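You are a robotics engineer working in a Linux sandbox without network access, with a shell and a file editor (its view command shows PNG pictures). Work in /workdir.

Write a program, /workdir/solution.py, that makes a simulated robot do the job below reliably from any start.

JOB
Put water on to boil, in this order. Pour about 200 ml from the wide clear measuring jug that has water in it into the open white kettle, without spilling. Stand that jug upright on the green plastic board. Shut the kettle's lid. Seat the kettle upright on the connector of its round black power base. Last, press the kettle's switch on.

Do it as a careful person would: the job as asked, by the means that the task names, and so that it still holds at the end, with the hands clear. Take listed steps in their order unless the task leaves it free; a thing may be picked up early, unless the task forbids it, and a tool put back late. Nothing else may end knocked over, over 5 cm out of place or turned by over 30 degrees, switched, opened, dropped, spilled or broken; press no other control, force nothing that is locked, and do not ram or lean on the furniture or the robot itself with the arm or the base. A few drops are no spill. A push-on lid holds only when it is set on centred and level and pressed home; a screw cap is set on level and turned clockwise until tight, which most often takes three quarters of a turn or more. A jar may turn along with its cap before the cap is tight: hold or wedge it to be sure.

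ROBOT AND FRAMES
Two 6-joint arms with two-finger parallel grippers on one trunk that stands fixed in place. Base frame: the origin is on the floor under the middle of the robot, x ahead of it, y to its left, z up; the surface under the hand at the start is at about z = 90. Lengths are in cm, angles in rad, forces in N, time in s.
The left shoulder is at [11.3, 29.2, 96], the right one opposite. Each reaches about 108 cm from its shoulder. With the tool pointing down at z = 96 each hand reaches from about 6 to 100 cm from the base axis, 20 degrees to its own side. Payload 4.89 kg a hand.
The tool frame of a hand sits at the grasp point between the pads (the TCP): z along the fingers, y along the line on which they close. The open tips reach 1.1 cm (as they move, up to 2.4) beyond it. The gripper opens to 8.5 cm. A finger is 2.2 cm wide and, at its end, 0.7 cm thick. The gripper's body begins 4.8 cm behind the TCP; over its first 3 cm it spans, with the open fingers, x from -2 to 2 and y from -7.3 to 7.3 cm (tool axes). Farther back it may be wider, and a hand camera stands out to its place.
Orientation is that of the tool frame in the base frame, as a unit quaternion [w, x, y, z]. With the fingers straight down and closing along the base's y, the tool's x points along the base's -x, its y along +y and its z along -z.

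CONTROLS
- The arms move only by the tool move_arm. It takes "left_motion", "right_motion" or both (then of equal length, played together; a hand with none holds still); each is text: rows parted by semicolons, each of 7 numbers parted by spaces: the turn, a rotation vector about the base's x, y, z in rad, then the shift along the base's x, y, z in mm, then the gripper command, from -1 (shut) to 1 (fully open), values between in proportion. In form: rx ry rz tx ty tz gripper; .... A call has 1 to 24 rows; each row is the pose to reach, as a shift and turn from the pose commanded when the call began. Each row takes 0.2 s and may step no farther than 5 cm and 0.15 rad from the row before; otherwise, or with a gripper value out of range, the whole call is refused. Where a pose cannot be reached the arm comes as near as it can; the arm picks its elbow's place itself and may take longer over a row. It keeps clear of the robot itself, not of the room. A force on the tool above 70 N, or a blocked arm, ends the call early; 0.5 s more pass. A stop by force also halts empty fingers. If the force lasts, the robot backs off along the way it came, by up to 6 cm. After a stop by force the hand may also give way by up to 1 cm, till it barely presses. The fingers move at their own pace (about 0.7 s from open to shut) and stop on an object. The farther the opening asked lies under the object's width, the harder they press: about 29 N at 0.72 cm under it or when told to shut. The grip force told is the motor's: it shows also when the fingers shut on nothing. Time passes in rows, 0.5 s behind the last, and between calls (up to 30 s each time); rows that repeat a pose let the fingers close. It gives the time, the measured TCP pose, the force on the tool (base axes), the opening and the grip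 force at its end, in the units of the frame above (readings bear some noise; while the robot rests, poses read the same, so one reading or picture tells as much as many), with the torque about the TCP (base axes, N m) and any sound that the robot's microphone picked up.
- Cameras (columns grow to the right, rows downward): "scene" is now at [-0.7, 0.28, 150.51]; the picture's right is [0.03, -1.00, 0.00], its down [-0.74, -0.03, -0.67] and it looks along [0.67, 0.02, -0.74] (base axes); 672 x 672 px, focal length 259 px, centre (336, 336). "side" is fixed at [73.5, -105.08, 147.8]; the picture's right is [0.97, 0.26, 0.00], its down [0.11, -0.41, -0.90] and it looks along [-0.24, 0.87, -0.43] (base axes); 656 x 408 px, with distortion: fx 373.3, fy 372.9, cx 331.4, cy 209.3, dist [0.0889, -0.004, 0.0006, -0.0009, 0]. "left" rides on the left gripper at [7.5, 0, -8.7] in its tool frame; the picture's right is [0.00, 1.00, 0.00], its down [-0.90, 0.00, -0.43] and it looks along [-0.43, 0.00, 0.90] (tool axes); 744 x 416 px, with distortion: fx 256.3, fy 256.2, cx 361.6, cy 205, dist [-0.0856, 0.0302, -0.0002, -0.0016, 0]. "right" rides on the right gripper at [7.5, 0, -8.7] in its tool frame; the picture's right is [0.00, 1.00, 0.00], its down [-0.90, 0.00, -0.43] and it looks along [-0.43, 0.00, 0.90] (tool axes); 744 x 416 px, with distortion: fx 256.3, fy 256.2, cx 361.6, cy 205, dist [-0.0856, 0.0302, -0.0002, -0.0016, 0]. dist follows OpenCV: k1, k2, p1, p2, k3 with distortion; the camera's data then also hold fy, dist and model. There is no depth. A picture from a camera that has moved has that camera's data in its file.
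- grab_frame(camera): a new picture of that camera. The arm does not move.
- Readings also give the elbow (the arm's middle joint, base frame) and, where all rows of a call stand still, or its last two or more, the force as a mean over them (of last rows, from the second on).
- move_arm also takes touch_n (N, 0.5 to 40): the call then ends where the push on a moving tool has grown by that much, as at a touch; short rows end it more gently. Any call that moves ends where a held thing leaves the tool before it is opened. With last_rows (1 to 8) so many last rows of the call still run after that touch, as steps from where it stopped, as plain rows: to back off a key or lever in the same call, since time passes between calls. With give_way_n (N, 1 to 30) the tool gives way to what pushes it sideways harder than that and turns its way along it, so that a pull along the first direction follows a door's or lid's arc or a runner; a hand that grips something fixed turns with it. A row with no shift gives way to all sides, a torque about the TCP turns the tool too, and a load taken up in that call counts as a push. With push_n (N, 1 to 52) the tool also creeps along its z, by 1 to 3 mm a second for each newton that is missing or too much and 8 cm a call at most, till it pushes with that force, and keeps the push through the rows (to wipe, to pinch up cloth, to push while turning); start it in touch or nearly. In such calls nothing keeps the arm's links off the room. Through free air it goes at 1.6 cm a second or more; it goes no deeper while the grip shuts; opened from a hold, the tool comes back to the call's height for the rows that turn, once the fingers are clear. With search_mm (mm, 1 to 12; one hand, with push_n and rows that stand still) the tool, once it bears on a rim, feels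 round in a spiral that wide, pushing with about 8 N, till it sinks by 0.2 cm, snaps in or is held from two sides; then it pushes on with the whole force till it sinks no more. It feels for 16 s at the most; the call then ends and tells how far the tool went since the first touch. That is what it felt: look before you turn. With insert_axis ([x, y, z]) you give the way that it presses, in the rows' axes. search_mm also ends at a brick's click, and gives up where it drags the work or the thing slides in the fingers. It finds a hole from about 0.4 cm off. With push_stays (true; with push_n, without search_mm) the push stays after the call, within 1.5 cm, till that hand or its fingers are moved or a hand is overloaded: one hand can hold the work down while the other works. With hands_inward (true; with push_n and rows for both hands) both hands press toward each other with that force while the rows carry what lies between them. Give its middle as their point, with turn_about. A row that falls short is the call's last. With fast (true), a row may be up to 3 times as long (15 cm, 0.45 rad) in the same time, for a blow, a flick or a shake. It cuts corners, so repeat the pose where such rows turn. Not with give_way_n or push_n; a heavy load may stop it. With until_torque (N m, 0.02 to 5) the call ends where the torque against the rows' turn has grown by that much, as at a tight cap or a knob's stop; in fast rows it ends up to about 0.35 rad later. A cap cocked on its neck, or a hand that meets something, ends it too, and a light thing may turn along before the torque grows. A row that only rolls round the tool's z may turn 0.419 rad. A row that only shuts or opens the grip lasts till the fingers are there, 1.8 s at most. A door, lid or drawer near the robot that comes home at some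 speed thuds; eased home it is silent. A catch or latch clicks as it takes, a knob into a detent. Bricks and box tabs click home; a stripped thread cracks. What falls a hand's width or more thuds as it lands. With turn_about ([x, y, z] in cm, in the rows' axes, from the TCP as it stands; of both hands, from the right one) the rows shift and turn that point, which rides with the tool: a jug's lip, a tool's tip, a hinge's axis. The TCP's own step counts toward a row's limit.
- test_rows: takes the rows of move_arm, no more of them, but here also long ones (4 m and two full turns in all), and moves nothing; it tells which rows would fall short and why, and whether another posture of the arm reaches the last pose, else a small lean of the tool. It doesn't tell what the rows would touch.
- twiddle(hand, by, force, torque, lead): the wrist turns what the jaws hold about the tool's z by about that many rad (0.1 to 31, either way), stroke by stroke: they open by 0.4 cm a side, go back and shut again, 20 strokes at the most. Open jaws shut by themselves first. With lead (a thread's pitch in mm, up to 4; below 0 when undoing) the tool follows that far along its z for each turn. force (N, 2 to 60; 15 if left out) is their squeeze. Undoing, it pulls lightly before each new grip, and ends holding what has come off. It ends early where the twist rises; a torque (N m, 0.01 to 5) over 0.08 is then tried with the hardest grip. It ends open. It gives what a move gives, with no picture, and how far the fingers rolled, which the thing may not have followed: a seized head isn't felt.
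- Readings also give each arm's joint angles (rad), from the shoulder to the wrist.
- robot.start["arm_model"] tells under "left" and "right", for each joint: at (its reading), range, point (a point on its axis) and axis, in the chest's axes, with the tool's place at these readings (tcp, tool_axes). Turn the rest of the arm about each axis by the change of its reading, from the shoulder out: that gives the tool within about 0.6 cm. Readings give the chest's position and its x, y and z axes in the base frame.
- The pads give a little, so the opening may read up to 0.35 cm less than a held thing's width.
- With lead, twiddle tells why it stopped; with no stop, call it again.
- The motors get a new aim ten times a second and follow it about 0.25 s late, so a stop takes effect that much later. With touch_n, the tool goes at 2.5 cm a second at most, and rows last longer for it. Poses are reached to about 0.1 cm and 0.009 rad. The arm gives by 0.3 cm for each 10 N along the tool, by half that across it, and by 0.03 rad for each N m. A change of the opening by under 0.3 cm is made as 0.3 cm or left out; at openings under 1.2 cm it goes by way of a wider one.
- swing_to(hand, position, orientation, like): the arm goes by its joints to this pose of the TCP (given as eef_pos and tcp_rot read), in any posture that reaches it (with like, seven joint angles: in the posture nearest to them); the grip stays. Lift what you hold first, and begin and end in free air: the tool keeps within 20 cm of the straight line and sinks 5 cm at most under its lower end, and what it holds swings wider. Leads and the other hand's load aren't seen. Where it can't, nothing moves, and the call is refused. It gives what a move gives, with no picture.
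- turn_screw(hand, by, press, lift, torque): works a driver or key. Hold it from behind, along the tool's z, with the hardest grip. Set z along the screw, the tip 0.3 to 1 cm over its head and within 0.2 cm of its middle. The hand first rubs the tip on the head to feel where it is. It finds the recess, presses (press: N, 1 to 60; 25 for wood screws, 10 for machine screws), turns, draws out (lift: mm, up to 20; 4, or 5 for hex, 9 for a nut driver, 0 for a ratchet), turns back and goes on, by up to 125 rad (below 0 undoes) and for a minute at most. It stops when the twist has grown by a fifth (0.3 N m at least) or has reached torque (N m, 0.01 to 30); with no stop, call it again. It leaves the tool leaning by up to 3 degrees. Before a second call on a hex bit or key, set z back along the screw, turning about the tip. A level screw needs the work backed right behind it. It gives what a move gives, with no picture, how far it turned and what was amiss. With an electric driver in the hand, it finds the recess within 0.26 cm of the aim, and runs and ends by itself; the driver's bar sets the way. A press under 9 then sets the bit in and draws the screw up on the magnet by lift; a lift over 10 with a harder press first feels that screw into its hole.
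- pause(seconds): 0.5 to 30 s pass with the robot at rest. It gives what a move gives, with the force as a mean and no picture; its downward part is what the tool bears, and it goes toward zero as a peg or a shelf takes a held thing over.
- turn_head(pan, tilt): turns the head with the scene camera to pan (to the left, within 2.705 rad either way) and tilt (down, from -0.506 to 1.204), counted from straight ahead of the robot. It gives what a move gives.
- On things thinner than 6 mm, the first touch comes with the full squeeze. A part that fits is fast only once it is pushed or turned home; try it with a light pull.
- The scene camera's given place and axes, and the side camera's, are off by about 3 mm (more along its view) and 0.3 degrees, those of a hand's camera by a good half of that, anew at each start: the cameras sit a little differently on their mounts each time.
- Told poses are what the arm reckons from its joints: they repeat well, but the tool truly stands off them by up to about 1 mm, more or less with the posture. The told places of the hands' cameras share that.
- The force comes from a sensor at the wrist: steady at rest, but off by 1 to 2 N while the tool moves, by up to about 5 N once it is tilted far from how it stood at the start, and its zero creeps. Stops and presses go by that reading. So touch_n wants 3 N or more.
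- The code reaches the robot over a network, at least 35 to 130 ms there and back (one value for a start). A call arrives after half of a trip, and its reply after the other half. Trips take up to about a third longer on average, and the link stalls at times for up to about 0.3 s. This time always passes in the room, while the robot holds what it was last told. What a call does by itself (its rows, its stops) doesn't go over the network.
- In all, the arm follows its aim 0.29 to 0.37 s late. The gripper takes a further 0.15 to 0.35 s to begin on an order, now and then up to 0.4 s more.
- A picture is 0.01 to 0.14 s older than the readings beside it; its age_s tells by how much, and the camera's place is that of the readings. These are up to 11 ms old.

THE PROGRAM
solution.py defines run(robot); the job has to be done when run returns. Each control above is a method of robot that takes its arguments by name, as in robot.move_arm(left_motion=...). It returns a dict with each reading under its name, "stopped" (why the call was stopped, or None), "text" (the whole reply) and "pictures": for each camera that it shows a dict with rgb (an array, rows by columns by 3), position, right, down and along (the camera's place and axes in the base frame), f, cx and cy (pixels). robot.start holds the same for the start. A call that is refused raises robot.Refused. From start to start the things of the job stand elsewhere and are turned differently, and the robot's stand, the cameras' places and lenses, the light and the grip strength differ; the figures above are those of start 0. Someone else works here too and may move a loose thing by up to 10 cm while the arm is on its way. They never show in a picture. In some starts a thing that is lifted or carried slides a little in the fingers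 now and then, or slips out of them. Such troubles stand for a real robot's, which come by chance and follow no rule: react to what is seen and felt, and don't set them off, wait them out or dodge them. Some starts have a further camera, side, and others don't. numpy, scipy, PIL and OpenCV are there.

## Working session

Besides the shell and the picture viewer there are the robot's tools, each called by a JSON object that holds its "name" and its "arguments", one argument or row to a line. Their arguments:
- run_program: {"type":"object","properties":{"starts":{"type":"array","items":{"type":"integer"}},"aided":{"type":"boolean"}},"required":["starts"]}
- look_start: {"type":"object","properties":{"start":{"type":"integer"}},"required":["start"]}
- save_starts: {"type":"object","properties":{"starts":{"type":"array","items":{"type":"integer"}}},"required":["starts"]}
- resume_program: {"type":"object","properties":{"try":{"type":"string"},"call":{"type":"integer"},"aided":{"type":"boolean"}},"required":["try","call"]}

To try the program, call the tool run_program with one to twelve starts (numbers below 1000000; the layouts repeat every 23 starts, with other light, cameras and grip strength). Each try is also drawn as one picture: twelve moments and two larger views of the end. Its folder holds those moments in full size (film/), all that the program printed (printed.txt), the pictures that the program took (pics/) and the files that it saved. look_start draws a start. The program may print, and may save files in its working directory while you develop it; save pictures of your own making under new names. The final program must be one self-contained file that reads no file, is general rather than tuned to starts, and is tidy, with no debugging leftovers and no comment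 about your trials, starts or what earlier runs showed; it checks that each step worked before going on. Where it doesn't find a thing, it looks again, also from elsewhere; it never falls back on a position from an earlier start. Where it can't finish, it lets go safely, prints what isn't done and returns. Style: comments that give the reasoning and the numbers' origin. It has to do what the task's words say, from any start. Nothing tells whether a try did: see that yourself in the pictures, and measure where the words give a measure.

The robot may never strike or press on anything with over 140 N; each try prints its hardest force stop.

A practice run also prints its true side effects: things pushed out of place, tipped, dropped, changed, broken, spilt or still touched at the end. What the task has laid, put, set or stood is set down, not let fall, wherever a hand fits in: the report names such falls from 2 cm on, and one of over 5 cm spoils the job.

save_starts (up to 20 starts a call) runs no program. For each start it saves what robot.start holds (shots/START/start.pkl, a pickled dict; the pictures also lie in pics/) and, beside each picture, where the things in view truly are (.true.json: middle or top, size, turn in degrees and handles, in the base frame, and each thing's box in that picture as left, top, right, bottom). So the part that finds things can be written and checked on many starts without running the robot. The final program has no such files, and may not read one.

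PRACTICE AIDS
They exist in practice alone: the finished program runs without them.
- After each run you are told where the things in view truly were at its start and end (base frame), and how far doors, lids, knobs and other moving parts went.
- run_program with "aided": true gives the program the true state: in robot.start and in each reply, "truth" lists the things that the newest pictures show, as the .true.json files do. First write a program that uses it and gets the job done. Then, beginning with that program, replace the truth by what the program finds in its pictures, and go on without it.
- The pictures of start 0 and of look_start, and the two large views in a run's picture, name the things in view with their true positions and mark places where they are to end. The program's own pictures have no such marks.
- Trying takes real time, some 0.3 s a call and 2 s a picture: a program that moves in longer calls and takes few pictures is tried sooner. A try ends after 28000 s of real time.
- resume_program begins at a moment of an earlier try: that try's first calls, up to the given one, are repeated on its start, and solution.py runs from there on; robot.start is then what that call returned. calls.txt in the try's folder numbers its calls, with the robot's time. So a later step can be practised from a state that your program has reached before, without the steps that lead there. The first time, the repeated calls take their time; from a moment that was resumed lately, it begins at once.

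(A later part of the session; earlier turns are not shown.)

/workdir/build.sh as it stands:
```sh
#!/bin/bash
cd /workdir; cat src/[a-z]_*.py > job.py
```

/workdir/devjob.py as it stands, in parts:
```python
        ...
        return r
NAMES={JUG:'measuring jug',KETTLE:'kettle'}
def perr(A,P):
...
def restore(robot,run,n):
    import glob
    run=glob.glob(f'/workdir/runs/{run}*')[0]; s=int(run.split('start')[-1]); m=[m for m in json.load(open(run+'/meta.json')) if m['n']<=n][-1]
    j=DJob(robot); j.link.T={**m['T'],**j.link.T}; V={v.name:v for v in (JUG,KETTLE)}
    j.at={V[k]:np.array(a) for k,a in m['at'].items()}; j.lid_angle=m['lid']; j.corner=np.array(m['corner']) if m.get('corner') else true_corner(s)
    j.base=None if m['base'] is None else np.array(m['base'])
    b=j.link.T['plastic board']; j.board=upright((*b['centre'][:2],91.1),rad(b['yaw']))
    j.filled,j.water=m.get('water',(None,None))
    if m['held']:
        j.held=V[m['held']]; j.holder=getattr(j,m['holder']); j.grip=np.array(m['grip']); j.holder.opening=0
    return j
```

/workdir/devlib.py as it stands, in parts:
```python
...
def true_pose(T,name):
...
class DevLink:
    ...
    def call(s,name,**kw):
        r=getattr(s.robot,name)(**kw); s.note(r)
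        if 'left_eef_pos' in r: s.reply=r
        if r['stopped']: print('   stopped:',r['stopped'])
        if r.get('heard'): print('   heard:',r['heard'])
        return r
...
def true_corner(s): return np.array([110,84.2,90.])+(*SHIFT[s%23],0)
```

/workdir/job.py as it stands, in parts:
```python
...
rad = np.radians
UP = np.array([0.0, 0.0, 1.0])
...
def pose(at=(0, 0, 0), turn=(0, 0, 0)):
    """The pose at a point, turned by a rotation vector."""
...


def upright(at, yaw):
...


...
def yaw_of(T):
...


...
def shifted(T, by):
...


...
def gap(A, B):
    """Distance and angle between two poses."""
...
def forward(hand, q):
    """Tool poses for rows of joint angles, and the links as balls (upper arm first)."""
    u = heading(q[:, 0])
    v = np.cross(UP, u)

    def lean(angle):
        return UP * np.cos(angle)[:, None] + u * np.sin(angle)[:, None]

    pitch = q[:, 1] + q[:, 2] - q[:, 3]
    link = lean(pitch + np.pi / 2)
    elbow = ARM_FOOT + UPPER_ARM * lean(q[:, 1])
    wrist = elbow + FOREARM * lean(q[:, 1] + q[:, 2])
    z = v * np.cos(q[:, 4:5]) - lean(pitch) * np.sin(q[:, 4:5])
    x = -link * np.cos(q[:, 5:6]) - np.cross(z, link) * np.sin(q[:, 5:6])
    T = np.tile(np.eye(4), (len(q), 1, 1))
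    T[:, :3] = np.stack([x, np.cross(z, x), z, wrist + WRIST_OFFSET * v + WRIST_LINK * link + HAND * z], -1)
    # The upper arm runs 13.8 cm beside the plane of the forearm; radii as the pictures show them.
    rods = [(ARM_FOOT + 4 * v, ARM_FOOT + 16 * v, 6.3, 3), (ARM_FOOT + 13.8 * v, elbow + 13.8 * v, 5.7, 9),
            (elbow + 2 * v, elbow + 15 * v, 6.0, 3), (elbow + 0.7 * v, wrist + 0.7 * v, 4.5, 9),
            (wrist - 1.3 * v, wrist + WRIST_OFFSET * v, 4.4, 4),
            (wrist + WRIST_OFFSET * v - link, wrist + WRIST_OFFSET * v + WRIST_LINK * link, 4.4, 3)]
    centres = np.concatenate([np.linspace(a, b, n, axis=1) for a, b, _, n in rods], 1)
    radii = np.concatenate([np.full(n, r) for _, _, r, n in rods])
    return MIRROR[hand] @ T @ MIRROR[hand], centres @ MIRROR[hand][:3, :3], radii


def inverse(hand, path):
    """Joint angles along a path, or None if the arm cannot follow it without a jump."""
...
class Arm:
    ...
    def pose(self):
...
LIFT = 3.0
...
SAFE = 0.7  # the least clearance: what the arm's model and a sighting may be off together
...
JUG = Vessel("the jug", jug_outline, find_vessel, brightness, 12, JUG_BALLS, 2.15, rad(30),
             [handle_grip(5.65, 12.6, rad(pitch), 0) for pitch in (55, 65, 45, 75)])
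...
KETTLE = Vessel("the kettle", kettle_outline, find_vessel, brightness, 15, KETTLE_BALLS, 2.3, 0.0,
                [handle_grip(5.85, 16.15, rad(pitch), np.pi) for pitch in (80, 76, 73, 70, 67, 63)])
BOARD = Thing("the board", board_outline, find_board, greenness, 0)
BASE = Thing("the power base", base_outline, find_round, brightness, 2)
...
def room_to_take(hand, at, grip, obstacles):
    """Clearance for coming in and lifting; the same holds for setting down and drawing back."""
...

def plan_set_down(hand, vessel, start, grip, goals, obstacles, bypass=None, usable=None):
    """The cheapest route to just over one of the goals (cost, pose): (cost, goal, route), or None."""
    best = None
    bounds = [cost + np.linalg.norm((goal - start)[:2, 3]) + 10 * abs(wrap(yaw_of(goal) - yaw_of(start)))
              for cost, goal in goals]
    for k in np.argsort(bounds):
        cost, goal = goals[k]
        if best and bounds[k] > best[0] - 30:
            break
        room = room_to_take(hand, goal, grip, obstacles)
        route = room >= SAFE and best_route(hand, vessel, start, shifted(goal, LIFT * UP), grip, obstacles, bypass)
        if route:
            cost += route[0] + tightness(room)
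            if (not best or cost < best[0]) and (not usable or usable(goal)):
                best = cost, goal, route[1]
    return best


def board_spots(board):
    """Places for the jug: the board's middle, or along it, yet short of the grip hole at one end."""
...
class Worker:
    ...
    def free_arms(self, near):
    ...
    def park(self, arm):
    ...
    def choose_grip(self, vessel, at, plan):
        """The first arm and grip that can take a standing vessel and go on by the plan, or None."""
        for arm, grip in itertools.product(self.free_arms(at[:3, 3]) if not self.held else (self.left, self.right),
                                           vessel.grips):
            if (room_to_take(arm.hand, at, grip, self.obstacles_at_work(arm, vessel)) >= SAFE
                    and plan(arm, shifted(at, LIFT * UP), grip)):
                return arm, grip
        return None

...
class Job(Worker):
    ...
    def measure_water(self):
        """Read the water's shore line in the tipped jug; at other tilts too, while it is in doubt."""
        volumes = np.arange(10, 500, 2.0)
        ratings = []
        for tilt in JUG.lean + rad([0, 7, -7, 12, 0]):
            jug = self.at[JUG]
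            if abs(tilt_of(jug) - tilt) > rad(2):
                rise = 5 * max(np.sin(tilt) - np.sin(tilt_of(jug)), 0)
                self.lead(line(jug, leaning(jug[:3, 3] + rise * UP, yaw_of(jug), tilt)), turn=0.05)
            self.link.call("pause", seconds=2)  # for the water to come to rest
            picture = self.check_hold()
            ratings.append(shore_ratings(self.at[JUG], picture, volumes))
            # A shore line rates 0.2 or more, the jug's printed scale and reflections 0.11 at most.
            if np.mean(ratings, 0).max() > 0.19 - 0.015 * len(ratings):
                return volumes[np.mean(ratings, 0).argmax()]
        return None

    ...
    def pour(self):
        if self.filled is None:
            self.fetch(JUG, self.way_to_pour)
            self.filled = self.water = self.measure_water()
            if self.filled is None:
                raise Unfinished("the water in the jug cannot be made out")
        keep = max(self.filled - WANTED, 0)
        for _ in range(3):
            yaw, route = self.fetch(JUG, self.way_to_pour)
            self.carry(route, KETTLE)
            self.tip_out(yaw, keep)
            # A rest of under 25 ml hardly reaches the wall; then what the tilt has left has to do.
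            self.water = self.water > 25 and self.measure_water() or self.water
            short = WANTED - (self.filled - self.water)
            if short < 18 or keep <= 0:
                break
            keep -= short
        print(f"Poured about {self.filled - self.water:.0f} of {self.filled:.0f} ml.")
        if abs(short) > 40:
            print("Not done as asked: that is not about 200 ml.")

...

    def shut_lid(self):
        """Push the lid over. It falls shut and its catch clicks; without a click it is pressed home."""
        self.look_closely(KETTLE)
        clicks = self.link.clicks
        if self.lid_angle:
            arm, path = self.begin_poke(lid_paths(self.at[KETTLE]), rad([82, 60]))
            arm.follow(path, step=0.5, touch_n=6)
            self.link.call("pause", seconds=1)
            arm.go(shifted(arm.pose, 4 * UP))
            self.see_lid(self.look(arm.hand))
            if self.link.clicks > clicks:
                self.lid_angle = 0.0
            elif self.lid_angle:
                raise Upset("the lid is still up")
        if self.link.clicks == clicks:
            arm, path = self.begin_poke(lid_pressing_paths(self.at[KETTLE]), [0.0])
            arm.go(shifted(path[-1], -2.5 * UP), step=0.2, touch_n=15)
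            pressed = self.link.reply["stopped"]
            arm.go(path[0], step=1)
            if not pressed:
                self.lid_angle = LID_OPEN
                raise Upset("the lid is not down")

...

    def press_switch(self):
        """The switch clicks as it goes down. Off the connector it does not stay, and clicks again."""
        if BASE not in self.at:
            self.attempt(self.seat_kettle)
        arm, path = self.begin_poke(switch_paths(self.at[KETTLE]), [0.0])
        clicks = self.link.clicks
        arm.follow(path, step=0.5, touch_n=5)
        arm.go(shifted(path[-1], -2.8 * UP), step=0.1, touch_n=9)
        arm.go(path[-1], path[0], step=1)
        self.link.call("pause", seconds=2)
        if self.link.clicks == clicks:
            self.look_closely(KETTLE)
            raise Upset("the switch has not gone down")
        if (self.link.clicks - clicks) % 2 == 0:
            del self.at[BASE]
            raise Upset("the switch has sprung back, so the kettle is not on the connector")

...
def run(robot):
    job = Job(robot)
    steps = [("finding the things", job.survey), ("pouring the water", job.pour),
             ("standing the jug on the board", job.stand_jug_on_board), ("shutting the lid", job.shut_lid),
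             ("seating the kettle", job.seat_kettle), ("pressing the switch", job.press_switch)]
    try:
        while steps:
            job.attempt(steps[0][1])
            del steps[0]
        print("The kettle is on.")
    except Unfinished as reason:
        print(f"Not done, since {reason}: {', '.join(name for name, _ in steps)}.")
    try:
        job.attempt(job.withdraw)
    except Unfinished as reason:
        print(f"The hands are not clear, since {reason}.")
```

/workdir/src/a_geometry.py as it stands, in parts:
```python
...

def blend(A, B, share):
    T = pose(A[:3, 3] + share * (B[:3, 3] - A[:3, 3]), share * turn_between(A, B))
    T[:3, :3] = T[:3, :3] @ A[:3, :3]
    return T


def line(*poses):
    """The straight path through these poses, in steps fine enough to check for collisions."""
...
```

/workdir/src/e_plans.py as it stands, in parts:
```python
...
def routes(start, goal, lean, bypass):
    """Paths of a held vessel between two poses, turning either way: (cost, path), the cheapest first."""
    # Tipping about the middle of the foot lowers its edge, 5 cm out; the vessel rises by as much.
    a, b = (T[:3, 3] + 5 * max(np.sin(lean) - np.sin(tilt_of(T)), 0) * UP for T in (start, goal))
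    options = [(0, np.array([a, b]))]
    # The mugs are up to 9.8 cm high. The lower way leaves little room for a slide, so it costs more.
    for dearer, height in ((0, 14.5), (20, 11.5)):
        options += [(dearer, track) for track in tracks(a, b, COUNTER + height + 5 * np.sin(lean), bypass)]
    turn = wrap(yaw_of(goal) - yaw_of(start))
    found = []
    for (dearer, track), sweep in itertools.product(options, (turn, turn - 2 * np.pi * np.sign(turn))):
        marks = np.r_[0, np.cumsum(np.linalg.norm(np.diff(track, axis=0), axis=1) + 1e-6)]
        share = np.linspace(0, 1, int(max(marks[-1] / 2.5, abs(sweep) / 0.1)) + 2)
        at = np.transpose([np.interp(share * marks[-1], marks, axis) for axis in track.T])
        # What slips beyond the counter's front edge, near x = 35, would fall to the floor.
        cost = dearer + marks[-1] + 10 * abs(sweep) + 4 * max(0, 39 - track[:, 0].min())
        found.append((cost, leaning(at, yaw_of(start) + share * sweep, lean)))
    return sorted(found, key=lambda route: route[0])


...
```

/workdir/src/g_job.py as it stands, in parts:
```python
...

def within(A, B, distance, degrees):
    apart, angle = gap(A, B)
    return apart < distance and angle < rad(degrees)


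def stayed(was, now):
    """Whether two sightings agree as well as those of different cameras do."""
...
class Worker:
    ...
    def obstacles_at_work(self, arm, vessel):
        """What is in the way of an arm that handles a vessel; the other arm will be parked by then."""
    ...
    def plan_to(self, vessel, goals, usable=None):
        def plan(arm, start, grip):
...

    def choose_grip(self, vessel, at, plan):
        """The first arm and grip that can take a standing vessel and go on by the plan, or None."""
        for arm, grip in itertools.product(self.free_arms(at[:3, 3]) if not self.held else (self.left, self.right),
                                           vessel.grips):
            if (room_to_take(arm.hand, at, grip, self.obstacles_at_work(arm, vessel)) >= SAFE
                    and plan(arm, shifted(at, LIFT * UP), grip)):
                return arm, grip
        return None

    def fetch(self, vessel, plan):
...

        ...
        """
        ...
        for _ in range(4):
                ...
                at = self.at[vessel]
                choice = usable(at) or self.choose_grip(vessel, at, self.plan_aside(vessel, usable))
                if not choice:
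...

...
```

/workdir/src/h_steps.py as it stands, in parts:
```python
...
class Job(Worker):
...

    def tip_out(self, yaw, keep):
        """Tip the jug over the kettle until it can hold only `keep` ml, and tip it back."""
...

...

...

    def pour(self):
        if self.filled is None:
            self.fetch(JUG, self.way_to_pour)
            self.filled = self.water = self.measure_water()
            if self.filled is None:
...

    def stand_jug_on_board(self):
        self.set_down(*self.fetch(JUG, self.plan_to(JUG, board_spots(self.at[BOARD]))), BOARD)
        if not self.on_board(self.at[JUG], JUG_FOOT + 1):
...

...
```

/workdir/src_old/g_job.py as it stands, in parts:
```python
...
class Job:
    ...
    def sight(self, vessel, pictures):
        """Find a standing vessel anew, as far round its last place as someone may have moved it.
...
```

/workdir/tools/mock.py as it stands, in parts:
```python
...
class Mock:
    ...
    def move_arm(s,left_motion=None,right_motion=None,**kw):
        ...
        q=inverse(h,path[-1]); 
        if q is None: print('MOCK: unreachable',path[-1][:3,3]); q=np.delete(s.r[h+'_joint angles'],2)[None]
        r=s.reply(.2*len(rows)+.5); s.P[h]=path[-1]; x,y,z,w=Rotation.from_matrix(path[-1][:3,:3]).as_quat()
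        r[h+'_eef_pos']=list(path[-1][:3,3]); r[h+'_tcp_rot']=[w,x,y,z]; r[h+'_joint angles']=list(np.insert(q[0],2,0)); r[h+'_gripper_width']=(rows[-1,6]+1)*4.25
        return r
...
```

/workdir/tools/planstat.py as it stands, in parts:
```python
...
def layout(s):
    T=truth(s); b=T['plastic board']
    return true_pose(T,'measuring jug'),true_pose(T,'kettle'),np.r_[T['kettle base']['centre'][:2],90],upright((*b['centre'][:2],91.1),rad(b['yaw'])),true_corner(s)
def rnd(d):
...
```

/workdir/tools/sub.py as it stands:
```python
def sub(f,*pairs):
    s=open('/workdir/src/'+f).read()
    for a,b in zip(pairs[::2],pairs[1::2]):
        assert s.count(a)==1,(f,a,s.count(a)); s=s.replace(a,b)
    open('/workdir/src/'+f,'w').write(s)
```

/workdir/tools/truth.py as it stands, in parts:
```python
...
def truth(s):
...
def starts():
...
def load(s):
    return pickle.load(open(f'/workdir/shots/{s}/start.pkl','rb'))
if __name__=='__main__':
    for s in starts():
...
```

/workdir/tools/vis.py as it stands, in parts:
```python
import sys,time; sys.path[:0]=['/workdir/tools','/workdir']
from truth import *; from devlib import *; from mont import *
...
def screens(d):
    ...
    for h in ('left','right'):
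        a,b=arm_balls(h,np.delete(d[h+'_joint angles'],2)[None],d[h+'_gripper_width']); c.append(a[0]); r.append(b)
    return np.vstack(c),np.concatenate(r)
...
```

```bash
cd /workdir; export OMP_NUM_THREADS=1; python - <<'E'
import sys; sys.path[:0]=['tools','.']
from sub import sub
sub('g_job.py','''itertools.product(self.free_arms(at[:3, 3]) if not self.held else (self.left, self.right),
                                           vessel.grips):''','''itertools.product((self.left, self.right), vessel.grips):''')
sub('h_steps.py','''        """Read the water's shore line in the tipped jug; at other tilts too, while it is in doubt."""''',
'''        """Read the water's shore line in the tipped jug, at two tilts or more; None if it stays in doubt."""''',
'rad([0, 7, -7, 12, 0])','rad([0, 7, 12, -7, 3])',
'''            if np.mean(ratings, 0).max() > 0.19 - 0.015 * len(ratings):''','''            if len(ratings) > 1 and np.mean(ratings, 0).max() > 0.17 - 0.015 * len(ratings):''',
'''            self.water = self.water > 25 and self.measure_water() or self.water
''','''            seen = self.measure_water() if self.water > 25 else None
            if seen is not None and abs(seen - self.water) < 45:
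                self.water = seen
''')
E
./build.sh; cat > tools/mockjob.py <<'E'
"""Runs the whole logic on a kinematic stand-in with perfect sight."""
import sys,traceback,time; sys.path[:0]=['/workdir/tools','/workdir']
import job as J
from devlib import *
import truth as TR
def layout(s):
    T=TR.truth(s); b=T['plastic board']
    return true_pose(T,'measuring jug'),true_pose(T,'kettle'),np.r_[T['kettle base']['centre'][:2],90],upright((*b['centre'][:2],91.1),rad(b['yaw'])),true_corner(s)
def rnd(d):
    sh=np.r_[d.choice([-5,0,0,5],2),0]
    while 1:
        j=np.array([d.uniform(39,53),d.uniform(-14,18),90]); k=np.array([d.uniform(42,54),d.uniform(14,54),90])
        if np.linalg.norm(j-k)>22: break
    return upright(j+sh,d.uniform(-np.pi,np.pi)),upright(k+sh,d.uniform(-np.pi,np.pi)),sh+[d.uniform(92,99),d.uniform(4,21),90],upright(sh+(d.uniform(44,49),d.uniform(-41,-34),91.1),rad(d.uniform(-100,-80))),sh+(110,84.2,90)
def callers(): return [f.name for f in traceback.extract_stack()]
class Mock:
    class Refused(Exception): pass
    def __init__(s,start):
        s.start=TR.load(start); s.r={k:v for k,v in s.start.items() if k!='pictures'}; s.n=0; s.pics=0
        s.P={h:forward(h,np.delete(s.r[h+'_joint angles'],2)[None])[0][0] for h in('left','right')}; s.minx=99
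    def reply(s,dt):
        s.n+=1; s.r=dict(s.r); s.r.update(time=round(s.r['time']+dt,1),pictures={},stopped=None,text=''); return s.r
    def move_arm(s,left_motion=None,right_motion=None,**kw):
        h='left' if left_motion else 'right'; C=callers()
        rows=np.array([[float(x) for x in r.split()] for r in (left_motion or right_motion).split(';')]); assert len(rows)<=24
        P0=s.P[h]; path=[P0]
        for r in rows:
            T=pose(P0[:3,3]+r[3:6]/10,r[:3]); T[:3,:3]=T[:3,:3]@P0[:3,:3]; path.append(T)
        path=np.array(path); d,a=gap(path[:-1],path[1:]); assert d.max()<=5 and a.max()<=.15,(d.max(),a.max())
        stop=kw.get('touch_n') and C[-5]=='set_down'
        if stop: path[-1]=shifted(path[-1],(path[0][2,3]-1.2-path[-1][2,3])*UP)
        q=inverse(h,path[-1])
        if q is None: print('MOCK: unreachable',path[-1][:3,3],C[-7:-3]); q=np.delete(s.r[h+'_joint angles'],2)[None]
        r=s.reply(.2*len(rows)+.5); s.P[h]=path[-1]; x,y,z,w=Rotation.from_matrix(path[-1][:3,:3]).as_quat()
        width=(rows[-1,6]+1)*4.25
        if width<1 and ('take' in C or s.job.held): width=2.2
        r.update({h+'_eef_pos':list(path[-1][:3,3]),h+'_tcp_rot':[w,x,y,z],h+'_joint angles':list(np.insert(q[0],2,0)),h+'_gripper_width':width})
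        if stop: r['stopped']='touch'
        return r
    def grab_frame(s,camera):
        r=s.reply(2); s.pics+=1; r['pictures']={camera:s.start['pictures'][camera]}; return r
    def pause(s,seconds):
        r=s.reply(seconds)
        if callers()[-3] in('shut_lid','press_switch'): r['text']='heard: click'
        return r
J.refine=lambda o,g,*a,**k:(g,.5)
J.evidence=lambda *a,**k:0
J.find_held=lambda o,e,*a:(e,.5)
class MJob(Job):
    def spot(s,thing,pictures,anywhere=False): return s.at.get(thing,s.true[thing])
    def take(s,v,arm,g): s.log.append(f'take {v.name[4:]} {arm.hand} {np.degrees(np.arcsin(-g[2,2])):.0f}'); super().take(v,arm,g)
    def set_down(s,goal,route,onto=None): s.log.append(f'down {onto and onto.name[4:]} n{len(route)} z{route[:,2,3].max():.0f} x{route[:,0,3].min():.0f} yaw{np.degrees(yaw_of(goal)):.0f}'); super().set_down(goal,route,onto)
    def look_from(s,arm,*a):
        r=super().look_from(arm,*a)
        if not r: s.log.append('noview '+arm.hand+' '+callers()[-3])
        return r
    def survey(s):
        for t in (KETTLE,JUG,BOARD): s.at[t]=s.true[t]
        s.park(s.right)
def test(start,l):
    m=Mock(start); j=m.job=MJob(m); j.log=[]
    j.true={JUG:l[0],KETTLE:l[1],BASE:pose(l[2]),BOARD:l[3]}; j.corner=l[4]
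    J.shore_ratings=lambda jug,p,v:.3*np.exp(-((v-(j.water or 260))/8)**2)
    J.Job=lambda r:j; J.print=lambda t:j.log.append(t) if not t.startswith(('Poured','The kettle is on')) else None
    J.run(m); return j.log,m.n,m.pics,m.r['time']
if __name__=='__main__':
    a=sys.argv[1:]
    L=[(i,0,rnd(np.random.default_rng(i))) for i in range(int(a[1]),int(a[2]))] if a[:1]==['r'] else [(s,s,layout(s)) for s in (list(map(int,a)) or [s for s in TR.starts() if s<23 or s==28])]
    for n,s,l in L:
        t=time.time()
        try: o=test(s,l)
        except Exception: o=traceback.format_exc()
        print(n,np.round(l[0][:2,3]),round(np.degrees(yaw_of(l[0]))),np.round(l[1][:2,3]),round(np.degrees(yaw_of(l[1]))),o,round(time.time()-t),flush=True)
E
(python tools/mockjob.py 0 1 2 3 4 6 9 10 11 13 > /tmp/m1.txt 2>&1 &) ; timeout 550 python tools/mockjob.py 14 15 16 17 18 19 20 21 22 28; cat /tmp/m1.txt
```

```text
14 [45.  1.] -87 [49. 23.] -5 (['take jug left 55', 'down board n27 z107 x33 yaw150', 'Going on from a new look: nothing bears the jug.', 'down board n15 z97 x50 yaw150', 'Going on from a new look: nothing bears the jug.', 'down board n15 z97 x50 yaw150', 'Going on from a new look: nothing bears the jug.', 'down board n15 z97 x50 yaw150', 'Going on from a new look: nothing bears the jug.', 'down board n15 z97 x50 yaw150', 'Going on from a new look: nothing bears the jug.', 'down board n15 z97 x50 yaw150', 'Going on from a new look: nothing bears the jug.', 'down board n15 z97 x50 yaw150', 'Going on from a new look: nothing bears the jug.', 'down board n15 z97 x50 yaw150', 'Going on from a new look: nothing bears the jug.', 'down board n15 z97 x50 yaw150', 'Going on from a new look: nothing bears the jug.', 'down board n15 z97 x50 yaw150', 'Going on from a new look: nothing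 bears the jug.', 'down board n15 z97 x50 yaw150', 'Going on from a new look: nothing bears the jug.', 'down board n15 z97 x50 yaw150', 'Not done, since nothing bears the jug: standing the jug on the board, shutting the lid, seating the kettle, pressing the switch.', 'down None n25 z96 x50 yaw180', 'Going on from a new look: nothing bears the jug.', 'down None n15 z96 x51 yaw180', 'Going on from a new look: nothing bears the jug.', 'down None n15 z96 x51 yaw180', 'Going on from a new look: nothing bears the jug.', 'down None n15 z96 x51 yaw180', 'Going on from a new look: nothing bears the jug.', 'down None n15 z96 x51 yaw180', 'Going on from a new look: nothing bears the jug.', 'down None n15 z96 x51 yaw180', 'Going on from a new look: nothing bears the jug.', 'down None n15 z96 x51 yaw180', 'Going on from a new look: nothing bears the jug.', 'down None n15 z96 x51 yaw180', 'Going on from a new look: nothing bears the jug.', 'down None n15 z96 x51 yaw180', 'Going on from a new look: nothing bears the jug.', 'down None n15 z96 x51 yaw180', 'Going on from a new look: nothing bears the jug.', 'down None n15 z96 x51 yaw180', 'Going on from a new look: nothing bears the jug.', 'down None n15 z96 x51 yaw180', 'The hands are not clear, since nothing bears the jug.'], 219, 96, 538.0) 119
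15 [43. -8.] -79 [45. 35.] -84 (['take jug left 75', 'down None n21 z95 x43 yaw-120', 'Going on from a new look: nothing bears the jug.', 'down None n15 z95 x46 yaw-120', 'Going on from a new look: nothing bears the jug.', 'down None n15 z95 x46 yaw-120', 'Going on from a new look: nothing bears the jug.', 'down None n15 z95 x46 yaw-120', 'Going on from a new look: nothing bears the jug.', 'down None n15 z95 x46 yaw-120', 'Going on from a new look: nothing bears the jug.', 'down None n15 z95 x46 yaw-120', 'Going on from a new look: nothing bears the jug.', 'down None n15 z95 x46 yaw-120', 'Going on from a new look: nothing bears the jug.', 'down None n15 z95 x46 yaw-120', 'Going on from a new look: nothing bears the jug.', 'down None n15 z95 x46 yaw-120', 'Going on from a new look: nothing bears the jug.', 'down None n15 z95 x46 yaw-120', 'Going on from a new look: nothing bears the jug.', 'down None n15 z95 x46 yaw-120', 'Going on from a new look: nothing bears the jug.', 'down None n15 z95 x46 yaw-120', 'Not done, since nothing bears the jug: pouring the water, standing the jug on the board, shutting the lid, seating the kettle, pressing the switch.', 'down None n15 z95 x46 yaw-120', 'Going on from a new look: nothing bears the jug.', 'down None n15 z95 x46 yaw-120', 'Going on from a new look: nothing bears the jug.', 'down None n15 z95 x46 yaw-120', 'Going on from a new look: nothing bears the jug.', 'down None n15 z95 x46 yaw-120', 'Going on from a new look: nothing bears the jug.', 'down None n15 z95 x46 yaw-120', 'Going on from a new look: nothing bears the jug.', 'down None n15 z95 x46 yaw-120', 'Going on from a new look: nothing bears the jug.', 'down None n15 z95 x46 yaw-120', 'Going on from a new look: nothing bears the jug.', 'down None n15 z95 x46 yaw-120', 'Going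 on from a new look: nothing bears the jug.', 'down None n15 z95 x46 yaw-120', 'Going on from a new look: nothing bears the jug.', 'down None n15 z95 x46 yaw-120', 'Going on from a new look: nothing bears the jug.', 'down None n15 z95 x46 yaw-120', 'Going on from a new look: nothing bears the jug.', 'down None n15 z95 x46 yaw-120', 'The hands are not clear, since nothing bears the jug.'], 160, 54, 404.8) 248
16 [ 46. -14.] 95 [47. 24.] -166 (['take jug right 55', 'down None n20 z96 x46 yaw60', 'Going on from a new look: nothing bears the jug.', 'down None n15 z96 x46 yaw60', 'Going on from a new look: nothing bears the jug.', 'down None n15 z96 x46 yaw60', 'Going on from a new look: nothing bears the jug.', 'down None n15 z96 x46 yaw60', 'Going on from a new look: nothing bears the jug.', 'down None n15 z96 x46 yaw60', 'Going on from a new look: nothing bears the jug.', 'down None n15 z96 x46 yaw60', 'Going on from a new look: nothing bears the jug.', 'down None n15 z96 x46 yaw60', 'Going on from a new look: nothing bears the jug.', 'down None n15 z96 x46 yaw60', 'Going on from a new look: nothing bears the jug.', 'down None n15 z96 x46 yaw60', 'Going on from a new look: nothing bears the jug.', 'down None n15 z96 x46 yaw60', 'Going on from a new look: nothing bears the jug.', 'down None n15 z96 x46 yaw60', 'Going on from a new look: nothing bears the jug.', 'down None n15 z96 x46 yaw60', 'Not done, since nothing bears the jug: pouring the water, standing the jug on the board, shutting the lid, seating the kettle, pressing the switch.', 'down None n15 z96 x46 yaw60', 'Going on from a new look: nothing bears the jug.', 'down None n15 z96 x46 yaw60', 'Going on from a new look: nothing bears the jug.', 'down None n15 z96 x46 yaw60', 'Going on from a new look: nothing bears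 the jug.', 'down None n15 z96 x46 yaw60', 'Going on from a new look: nothing bears the jug.', 'down None n15 z96 x46 yaw60', 'Going on from a new look: nothing bears the jug.', 'down None n15 z96 x46 yaw60', 'Going on from a new look: nothing bears the jug.', 'down None n15 z96 x46 yaw60', 'Going on from a new look: nothing bears the jug.', 'down None n15 z96 x46 yaw60', 'Going on from a new look: nothing bears the jug.', 'down None n15 z96 x46 yaw60', 'Going on from a new look: nothing bears the jug.', 'down None n15 z96 x46 yaw60', 'Going on from a new look: nothing bears the jug.', 'down None n15 z96 x46 yaw60', 'Going on from a new look: nothing bears the jug.', 'down None n15 z96 x46 yaw60', 'The hands are not clear, since nothing bears the jug.'], 161, 54, 405.9) 159
0 [39.  4.] -85 [48. 34.] 110 (['take jug left 55', 'down board n30 z107 x44 yaw150', 'Going on from a new look: nothing bears the jug.', 'down board n15 z97 x44 yaw150', 'Going on from a new look: nothing bears the jug.', 'down board n15 z97 x44 yaw150', 'Going on from a new look: nothing bears the jug.', 'down board n15 z97 x44 yaw150', 'Going on from a new look: nothing bears the jug.', 'down board n15 z97 x44 yaw150', 'Going on from a new look: nothing bears the jug.', 'down board n15 z97 x44 yaw150', 'Going on from a new look: nothing bears the jug.', 'down board n15 z97 x44 yaw150', 'Going on from a new look: nothing bears the jug.', 'down board n15 z97 x44 yaw150', 'Going on from a new look: nothing bears the jug.', 'down board n15 z97 x44 yaw150', 'Going on from a new look: nothing bears the jug.', 'down board n15 z97 x44 yaw150', 'Going on from a new look: nothing bears the jug.', 'down board n15 z97 x44 yaw150', 'Going on from a new look: nothing bears the jug.', 'down board n15 z97 x44 yaw150',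 'Not done, since nothing bears the jug: standing the jug on the board, shutting the lid, seating the kettle, pressing the switch.', 'down None n25 z96 x44 yaw180', 'Going on from a new look: nothing bears the jug.', 'down None n15 z96 x46 yaw180', 'Going on from a new look: nothing bears the jug.', 'down None n15 z96 x46 yaw180', 'Going on from a new look: nothing bears the jug.', 'down None n15 z96 x46 yaw180', 'Going on from a new look: nothing bears the jug.', 'down None n15 z96 x46 yaw180', 'Going on from a new look: nothing bears the jug.', 'down None n15 z96 x46 yaw180', 'Going on from a new look: nothing bears the jug.', 'down None n15 z96 x46 yaw180', 'Going on from a new look: nothing bears the jug.', 'down None n15 z96 x46 yaw180', 'Going on from a new look: nothing bears the jug.', 'down None n15 z96 x46 yaw180', 'Going on from a new look: nothing bears the jug.', 'down None n15 z96 x46 yaw180', 'Going on from a new look: nothing bears the jug.', 'down None n15 z96 x46 yaw180', 'Going on from a new look: nothing bears the jug.', 'down None n15 z96 x46 yaw180', 'The hands are not clear, since nothing bears the jug.'], 219, 96, 538.8) 129
1 [42.  2.] -33 [48. 22.] 94 (['take jug left 55', 'down board n31 z107 x44 yaw150', 'Going on from a new look: nothing bears the jug.', 'down board n15 z97 x44 yaw150', 'Going on from a new look: nothing bears the jug.', 'down board n15 z97 x44 yaw150', 'Going on from a new look: nothing bears the jug.', 'down board n15 z97 x44 yaw150', 'Going on from a new look: nothing bears the jug.', 'down board n15 z97 x44 yaw150', 'Going on from a new look: nothing bears the jug.', 'down board n15 z97 x44 yaw150', 'Going on from a new look: nothing bears the jug.', 'down board n15 z97 x44 yaw150', 'Going on from a new look: nothing bears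 the jug.', 'down board n15 z97 x44 yaw150', 'Going on from a new look: nothing bears the jug.', 'down board n15 z97 x44 yaw150', 'Going on from a new look: nothing bears the jug.', 'down board n15 z97 x44 yaw150', 'Going on from a new look: nothing bears the jug.', 'down board n15 z97 x44 yaw150', 'Going on from a new look: nothing bears the jug.', 'down board n15 z97 x44 yaw150', 'Not done, since nothing bears the jug: standing the jug on the board, shutting the lid, seating the kettle, pressing the switch.', 'down None n25 z96 x44 yaw180', 'Going on from a new look: nothing bears the jug.', 'down None n15 z96 x46 yaw180', 'Going on from a new look: nothing bears the jug.', 'down None n15 z96 x46 yaw180', 'Going on from a new look: nothing bears the jug.', 'down None n15 z96 x46 yaw180', 'Going on from a new look: nothing bears the jug.', 'down None n15 z96 x46 yaw180', 'Going on from a new look: nothing bears the jug.', 'down None n15 z96 x46 yaw180', 'Going on from a new look: nothing bears the jug.', 'down None n15 z96 x46 yaw180', 'Going on from a new look: nothing bears the jug.', 'down None n15 z96 x46 yaw180', 'Going on from a new look: nothing bears the jug.', 'down None n15 z96 x46 yaw180', 'Going on from a new look: nothing bears the jug.', 'down None n15 z96 x46 yaw180', 'Going on from a new look: nothing bears the jug.', 'down None n15 z96 x46 yaw180', 'Going on from a new look: nothing bears the jug.', 'down None n15 z96 x46 yaw180', 'The hands are not clear, since nothing bears the jug.'], 219, 96, 537.8) 111
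2 [41.  9.] -150 [45. 41.] -97 (['take jug left 55', 'down board n57 z107 x32 yaw60', 'Going on from a new look: nothing bears the jug.', 'down board n15 z97 x44 yaw60', 'Going on from a new look: nothing bears the jug.', 'down board n15 z97 x44 yaw60', 'Going on from a new look: nothing bears the jug.', 'down board n15 z97 x44 yaw60', 'Going on from a new look: nothing bears the jug.', 'down board n15 z97 x44 yaw60', 'Going on from a new look: nothing bears the jug.', 'down board n15 z97 x44 yaw60', 'Going on from a new look: nothing bears the jug.', 'down board n15 z97 x44 yaw60', 'Going on from a new look: nothing bears the jug.', 'down board n15 z97 x44 yaw60', 'Going on from a new look: nothing bears the jug.', 'down board n15 z97 x44 yaw60', 'Going on from a new look: nothing bears the jug.', 'down board n15 z97 x44 yaw60', 'Going on from a new look: nothing bears the jug.', 'down board n15 z97 x44 yaw60', 'Going on from a new look: nothing bears the jug.', 'down board n15 z97 x44 yaw60', 'Not done, since nothing bears the jug: standing the jug on the board, shutting the lid, seating the kettle, pressing the switch.', 'down None n25 z96 x41 yaw30', 'Going on from a new look: nothing bears the jug.', 'down None n15 z96 x41 yaw30', 'Going on from a new look: nothing bears the jug.', 'down None n15 z96 x41 yaw30', 'Going on from a new look: nothing bears the jug.', 'down None n15 z96 x41 yaw30', 'Going on from a new look: nothing bears the jug.', 'down None n15 z96 x41 yaw30', 'Going on from a new look: nothing bears the jug.', 'down None n15 z96 x41 yaw30', 'Going on from a new look: nothing bears the jug.', 'down None n15 z96 x41 yaw30', 'Going on from a new look: nothing bears the jug.', 'down None n15 z96 x41 yaw30', 'Going on from a new look: nothing bears the jug.',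 'down None n15 z96 x41 yaw30', 'Going on from a new look: nothing bears the jug.', 'down None n15 z96 x41 yaw30', 'Going on from a new look: nothing bears the jug.', 'down None n15 z96 x41 yaw30', 'Going on from a new look: nothing bears the jug.', 'down None n15 z96 x41 yaw30', 'The hands are not clear, since nothing bears the jug.'], 241, 110, 593.2) 165
```

```bash
cd /workdir; pkill -f mockjob; export OMP_NUM_THREADS=1; python - <<'E'
import sys; sys.path[:0]=['tools','.']
from sub import sub
sub('e_plans.py','''    found = []
    for (dearer, track), sweep in''','''    found = [(0, line(start, goal))] if within(start, goal, 12, 35) else []
    for (dearer, track), sweep in''')
sub('g_job.py','''def within(A, B, distance, degrees):
    apart, angle = gap(A, B)
    return apart < distance and angle < rad(degrees)


''','')
sub('a_geometry.py','''def blend(''','''def within(A, B, distance, degrees):
    apart, angle = gap(A, B)
    return apart < distance and angle < rad(degrees)


def blend(''')
E
./build.sh; sed -i "s/C\[-5\]=='set_down'/'set_down' in C[-7:]/; s/J.run(m); return j.log,/J.TRIES=3; J.run(m); return '; '.join(j.log)[:600],/" tools/mockjob.py
(python tools/mockjob.py 0 1 2 3 4 6 9 10 11 13 > /tmp/m1.txt 2>&1 &) ; timeout 560 python tools/mockjob.py 14 15 16 17 18 19 20 21 22 28; cat /tmp/m1.txt
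```

```text
14 [45.  1.] -87 [49. 23.] -5 ('take jug left 55; down board n27 z107 x33 yaw150; Going on from a new look: the lid is still up.; Going on from a new look: the lid is still up.; Not done, since the lid is still up: shutting the lid, seating the kettle, pressing the switch.', 96, 40, 217.4) 4
15 [43. -8.] -79 [45. 35.] -84 ('take jug left 75; down None n21 z95 x43 yaw-120; take jug left 55; down None n19 z107 x46 yaw60; take jug left 45; down board n61 z107 x46 yaw105; Going on from a new look: the lid is still up.; Going on from a new look: the lid is still up.; Not done, since the lid is still up: shutting the lid, seating the kettle, pressing the switch.', 158, 68, 362.8) 23
16 [ 46. -14.] 95 [47. 24.] -166 ('take jug right 55; down None n20 z96 x46 yaw60; take jug left 65; down None n24 z107 x46 yaw-30; take jug right 55; down board n33 z97 x46 yaw-30; Going on from a new look: the lid is still up.; Going on from a new look: the lid is still up.; Not done, since the lid is still up: shutting the lid, seating the kettle, pressing the switch.', 150, 60, 350.4) 15
17 [39. -7.] 173 [46. 24.] -122 ('take jug left 55; down board n48 z107 x41 yaw105; Going on from a new look: the lid is still up.; Going on from a new look: the lid is still up.; Not done, since the lid is still up: shutting the lid, seating the kettle, pressing the switch.', 118, 54, 269.6) 10
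18 [46. -8.] -166 [42. 22.] 0 ('take jug left 55; down None n19 z107 x27 yaw-150; take jug left 45; down board n58 z97 x46 yaw105; Going on from a new look: the lid is still up.; Going on from a new look: the lid is still up.; Not done, since the lid is still up: shutting the lid, seating the kettle, pressing the switch.', 128, 55, 284.5) 16
19 [41.  0.] 2 [43. 46.] 73 ('take jug left 55; down board n31 z107 x49 yaw45; Going on from a new look: the lid is still up.; Going on from a new look: the lid is still up.; Not done, since the lid is still up: shutting the lid, seating the kettle, pressing the switch.', 100, 42, 232.8) 4
20 [42. 15.] 121 [47. 39.] 111 ('take jug left 55; down board n46 z107 x47 yaw120; Going on from a new look: the lid is still up.; Going on from a new look: the lid is still up.; Not done, since the lid is still up: shutting the lid, seating the kettle, pressing the switch.', 113, 50, 266.9) 5
21 [40. -3.] 43 [42. 43.] -18 ('take jug left 55; down board n49 z107 x25 yaw90; Going on from a new look: the lid is still up.; Going on from a new look: the lid is still up.; Not done, since the lid is still up: shutting the lid, seating the kettle, pressing the switch.', 108, 48, 254.6) 8
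22 [46. -1.] 133 [48. 39.] 128 ('take jug left 55; down board n30 z107 x49 yaw45; Going on from a new look: the lid is still up.; Going on from a new look: the lid is still up.; Not done, since the lid is still up: shutting the lid, seating the kettle, pressing the switch.', 105, 46, 247.1) 5
28 [ 43. -15.] 171 [44. 25.] -36 ('take jug left 55; down None n15 z107 x40 yaw90; take jug left 45; down board n58 z107 x46 yaw105; Going on from a new look: the lid is still up.; Going on from a new look: the lid is still up.; Not done, since the lid is still up: shutting the lid, seating the kettle, pressing the switch.', 143, 64, 331.7) 18
0 [39.  4.] -85 [48. 34.] 110 ('take jug left 55; down board n30 z107 x44 yaw150; Going on from a new look: the lid is still up.; Going on from a new look: the lid is still up.; Not done, since the lid is still up: shutting the lid, seating the kettle, pressing the switch.', 96, 40, 224.6) 4
1 [42.  2.] -33 [48. 22.] 94 ('take jug left 55; down board n31 z107 x44 yaw150; Going on from a new look: the lid is still up.; Going on from a new look: the lid is still up.; Not done, since the lid is still up: shutting the lid, seating the kettle, pressing the switch.', 96, 40, 227.4) 4
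2 [41.  9.] -150 [45. 41.] -97 ('take jug left 55; down board n57 z107 x32 yaw60; Going on from a new look: the lid is still up.; Going on from a new look: the lid is still up.; Not done, since the lid is still up: shutting the lid, seating the kettle, pressing the switch.', 118, 54, 277.0) 15
3 [49. 16.] -66 [46. 51.] 67 ('take jug left 55; down board n33 z107 x50 yaw165; Going on from a new look: the lid is still up.; Going on from a new look: the lid is still up.; Not done, since the lid is still up: shutting the lid, seating the kettle, pressing the switch.', 96, 40, 227.2) 4
4 [ 51. -12.] 174 [50. 20.] 100 ('take jug left 55; down None n16 z107 x45 yaw-120; take jug left 45; down board n29 z97 x51 yaw150; Going on from a new look: the lid is still up.; Going on from a new look: the lid is still up.; Not done, since the lid is still up: shutting the lid, seating the kettle, pressing the switch.', 120, 50, 277.4) 14
6 [42. 13.] -18 [49. 41.] 179 ('take jug left 55; down board n35 z107 x44 yaw45; Going on from a new look: the lid is still up.; Going on from a new look: the lid is still up.; Not done, since the lid is still up: shutting the lid, seating the kettle, pressing the switch.', 97, 40, 217.1) 5
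9 [48.  1.] 164 [44. 34.] -84 ('take jug left 55; down None n16 z107 x46 yaw60; take jug left 45; down board n61 z107 x46 yaw105; Going on from a new look: the lid is still up.; Going on from a new look: the lid is still up.; Not done, since the lid is still up: shutting the lid, seating the kettle, pressing the switch.', 139, 62, 321.3) 20
10 [46. -3.] -17 [46. 25.] -134 ('take jug left 75; down None n7 z93 x46 yaw0; take jug left 65; down None n22 z107 x47 yaw0; take jug left 55; down board n50 z107 x47 yaw60; Going on from a new look: the lid is still up.; Going on from a new look: the lid is still up.; Not done, since the lid is still up: shutting the lid, seating the kettle, pressing the switch.', 148, 62, 335.0) 17
11 [40. -6.] -38 [43. 14.] 166 ('take jug right 55; down board n27 z107 x42 yaw-45; Going on from a new look: the lid is still up.; Going on from a new look: the lid is still up.; Not done, since the lid is still up: shutting the lid, seating the kettle, pressing the switch.', 98, 40, 233.6) 4
13 [49. -5.] 1 [43. 20.] -99 ('take jug left 65; down None n20 z107 x46 yaw30; take jug left 55; down board n53 z107 x46 yaw165; Going on from a new look: the lid is still up.; Going on from a new look: the lid is still up.; Not done, since the lid is still up: shutting the lid, seating the kettle, pressing the switch.', 130, 55, 301.3) 14
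```

```bash
cd /workdir; pkill -f mockjob; export OMP_NUM_THREADS=1; python - <<'E'
import sys; sys.path[:0]=['tools','.']
from sub import sub
sub('g_job.py','''    def choose_grip(self, vessel, at, plan):
        """The first arm and grip that can take a standing vessel and go on by the plan, or None."""
        for arm, grip in itertools.product((self.left, self.right), vessel.grips):
            if (room_to_take(arm.hand, at, grip, self.obstacles_at_work(arm, vessel)) >= SAFE
                    and plan(arm, shifted(at, LIFT * UP), grip)):
                return arm, grip
        return None

    def fetch(self, vessel, plan):''','''    def choose_grip(self, vessel, at, plan, then=None):
        """An arm and a grip to take a standing vessel and go on by the plan, at best also by the next; or None."""
        fallback = None
        for arm, grip in itertools.product((self.left, self.right), vessel.grips):
            way = (room_to_take(arm.hand, at, grip, self.obstacles_at_work(arm, vessel)) >= SAFE
                   and plan(arm, shifted(at, LIFT * UP), grip))
            if way and (not then or then(arm, way[2][-1], grip)):
                return arm, grip
            fallback = fallback or way and (arm, grip)
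        return fallback

    def fetch(self, vessel, plan, then=None):''',
'choice = usable(at) or self.choose_grip','choice = usable(at, then=then) or self.choose_grip')
sub('h_steps.py','''            self.fetch(JUG, self.way_to_pour)
''','''            self.fetch(JUG, self.way_to_pour, then=self.way_to_board)
''','''    def tip_out(''','''    def way_to_board(self, arm, start, grip):
        return self.plan_to(JUG, board_spots(self.at[BOARD]))(arm, start, grip)

    def tip_out(''','self.fetch(JUG, self.plan_to(JUG, board_spots(self.at[BOARD])))','self.fetch(JUG, self.way_to_board)')
E
./build.sh; sed -i "s/callers()\[-3\] in/callers()[-4] in/" tools/mockjob.py
(python tools/mockjob.py 0 1 2 3 4 6 9 10 11 13 > /tmp/m1.txt 2>&1 &) ; timeout 560 python tools/mockjob.py 14 15 16 17 18 19 20 21 22 28; sleep 20; cat /tmp/m1.txt
```

```text
14 [45.  1.] -87 [49. 23.] -5 ('take jug left 55; down board n27 z107 x33 yaw150; noview left look_closely; noview right look_closely; Not done, since the arms have no way for the kettle: seating the kettle, pressing the switch.', 80, 37, 191.1) 4
15 [43. -8.] -79 [45. 35.] -84 ('take jug left 75; down None n21 z95 x43 yaw-120; take jug left 45; down board n55 z107 x35 yaw105; take kettle left 76; down power base n33 z102 x45 yaw180', 161, 74, 380.4) 23
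16 [ 46. -14.] 95 [47. 24.] -166 ('take jug right 55; down None n20 z96 x46 yaw60; take jug left 65; down None n24 z107 x46 yaw-30; take jug right 55; down board n33 z97 x46 yaw-30; take kettle left 70; down power base n33 z104 x47 yaw180', 170, 71, 404.6) 16
17 [39. -7.] 173 [46. 24.] -122 ('take jug left 55; down board n48 z107 x41 yaw105; take kettle left 76; down power base n30 z104 x46 yaw-170', 138, 65, 327.6) 14
18 [46. -8.] -166 [42. 22.] 0 ('take jug left 45; down board n28 z107 x27 yaw150; Not done, since the arms have no way for the kettle: seating the kettle, pressing the switch.', 83, 38, 200.1) 8
19 [41.  0.] 2 [43. 46.] 73 ('take jug left 55; down board n31 z107 x49 yaw45; take kettle left 73; down power base n39 z104 x43 yaw180', 125, 55, 302.3) 7
20 [42. 15.] 121 [47. 39.] 111 ('take jug left 55; down board n46 z107 x47 yaw120; take kettle left 67; down power base n33 z104 x47 yaw-140', 133, 61, 319.7) 13
21 [40. -3.] 43 [42. 43.] -18 ('take jug left 55; down board n49 z107 x25 yaw90; take kettle left 76; down power base n34 z104 x42 yaw-160', 130, 59, 311.2) 11
22 [46. -1.] 133 [48. 39.] 128 ('take jug left 55; down board n30 z107 x49 yaw45; take kettle left 70; down power base n35 z104 x48 yaw-170', 126, 57, 300.6) 9
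Still running in the background as job /tmp/bash_jobs.1000/a3f9e3be9606 (pid 4060).
```

```bash
cat /tmp/m1.txt; tail -n 3 /tmp/bash_jobs.1000/a3f9e3be9606/stdout | head -0; grep '^28' /tmp/bash_jobs.1000/a3f9e3be9606/stdout; ps aux | grep mockjob | head -3
```

```text
0 [39.  4.] -85 [48. 34.] 110 ('take jug left 55; down board n30 z107 x44 yaw150; take kettle left 63; down power base n32 z104 x48 yaw-150', 116, 51, 279.8) 11
1 [42.  2.] -33 [48. 22.] 94 ('take jug left 55; down board n31 z107 x44 yaw150; take kettle left 70; down power base n30 z104 x48 yaw-170', 118, 51, 284.8) 7
2 [41.  9.] -150 [45. 41.] -97 ('take jug left 55; down board n57 z107 x32 yaw60; take kettle left 73; down power base n38 z104 x45 yaw180', 141, 67, 340.3) 16
3 [49. 16.] -66 [46. 51.] 67 ('take jug left 55; down board n33 z107 x50 yaw165; take kettle left 73; down power base n39 z104 x46 yaw170', 121, 53, 295.9) 4
4 [ 51. -12.] 174 [50. 20.] 100 ('take jug left 45; down board n28 z107 x45 yaw150; take kettle left 67; down power base n31 z104 x50 yaw180', 119, 53, 281.7) 9
6 [42. 13.] -18 [49. 41.] 179 ('take jug left 55; down board n35 z107 x44 yaw45; take kettle left 80; down power base n34 z104 x49 yaw170', 117, 51, 276.9) 5
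9 [48.  1.] 164 [44. 34.] -84 ('take jug left 45; down board n54 z107 x38 yaw105; take kettle left 70; down power base n35 z104 x44 yaw180', 142, 67, 342.8) 17
10 [46. -3.] -17 [46. 25.] -134 ('take jug left 75; down None n7 z93 x46 yaw0; take jug left 65; down None n22 z107 x47 yaw0; take jug left 55; down board n50 z107 x47 yaw60; take kettle left 67; down power base n31 z104 x46 yaw-160', 169, 73, 395.7) 21
11 [40. -6.] -38 [43. 14.] 166 ('take jug right 55; down board n27 z107 x42 yaw-45; take kettle left 73; down power base n30 z104 x43 yaw180', 119, 51, 285.9) 6
13 [49. -5.] 1 [43. 20.] -99 ('take jug left 65; down None n20 z107 x46 yaw30; take jug left 55; down board n53 z107 x46 yaw165; take kettle left 63; down power base n32 z104 x43 yaw-150', 151, 66, 362.0) 18
agent     4094  0.0  0.0   4320  2696 ?        S    23:27   0:00 grep mockjob
```

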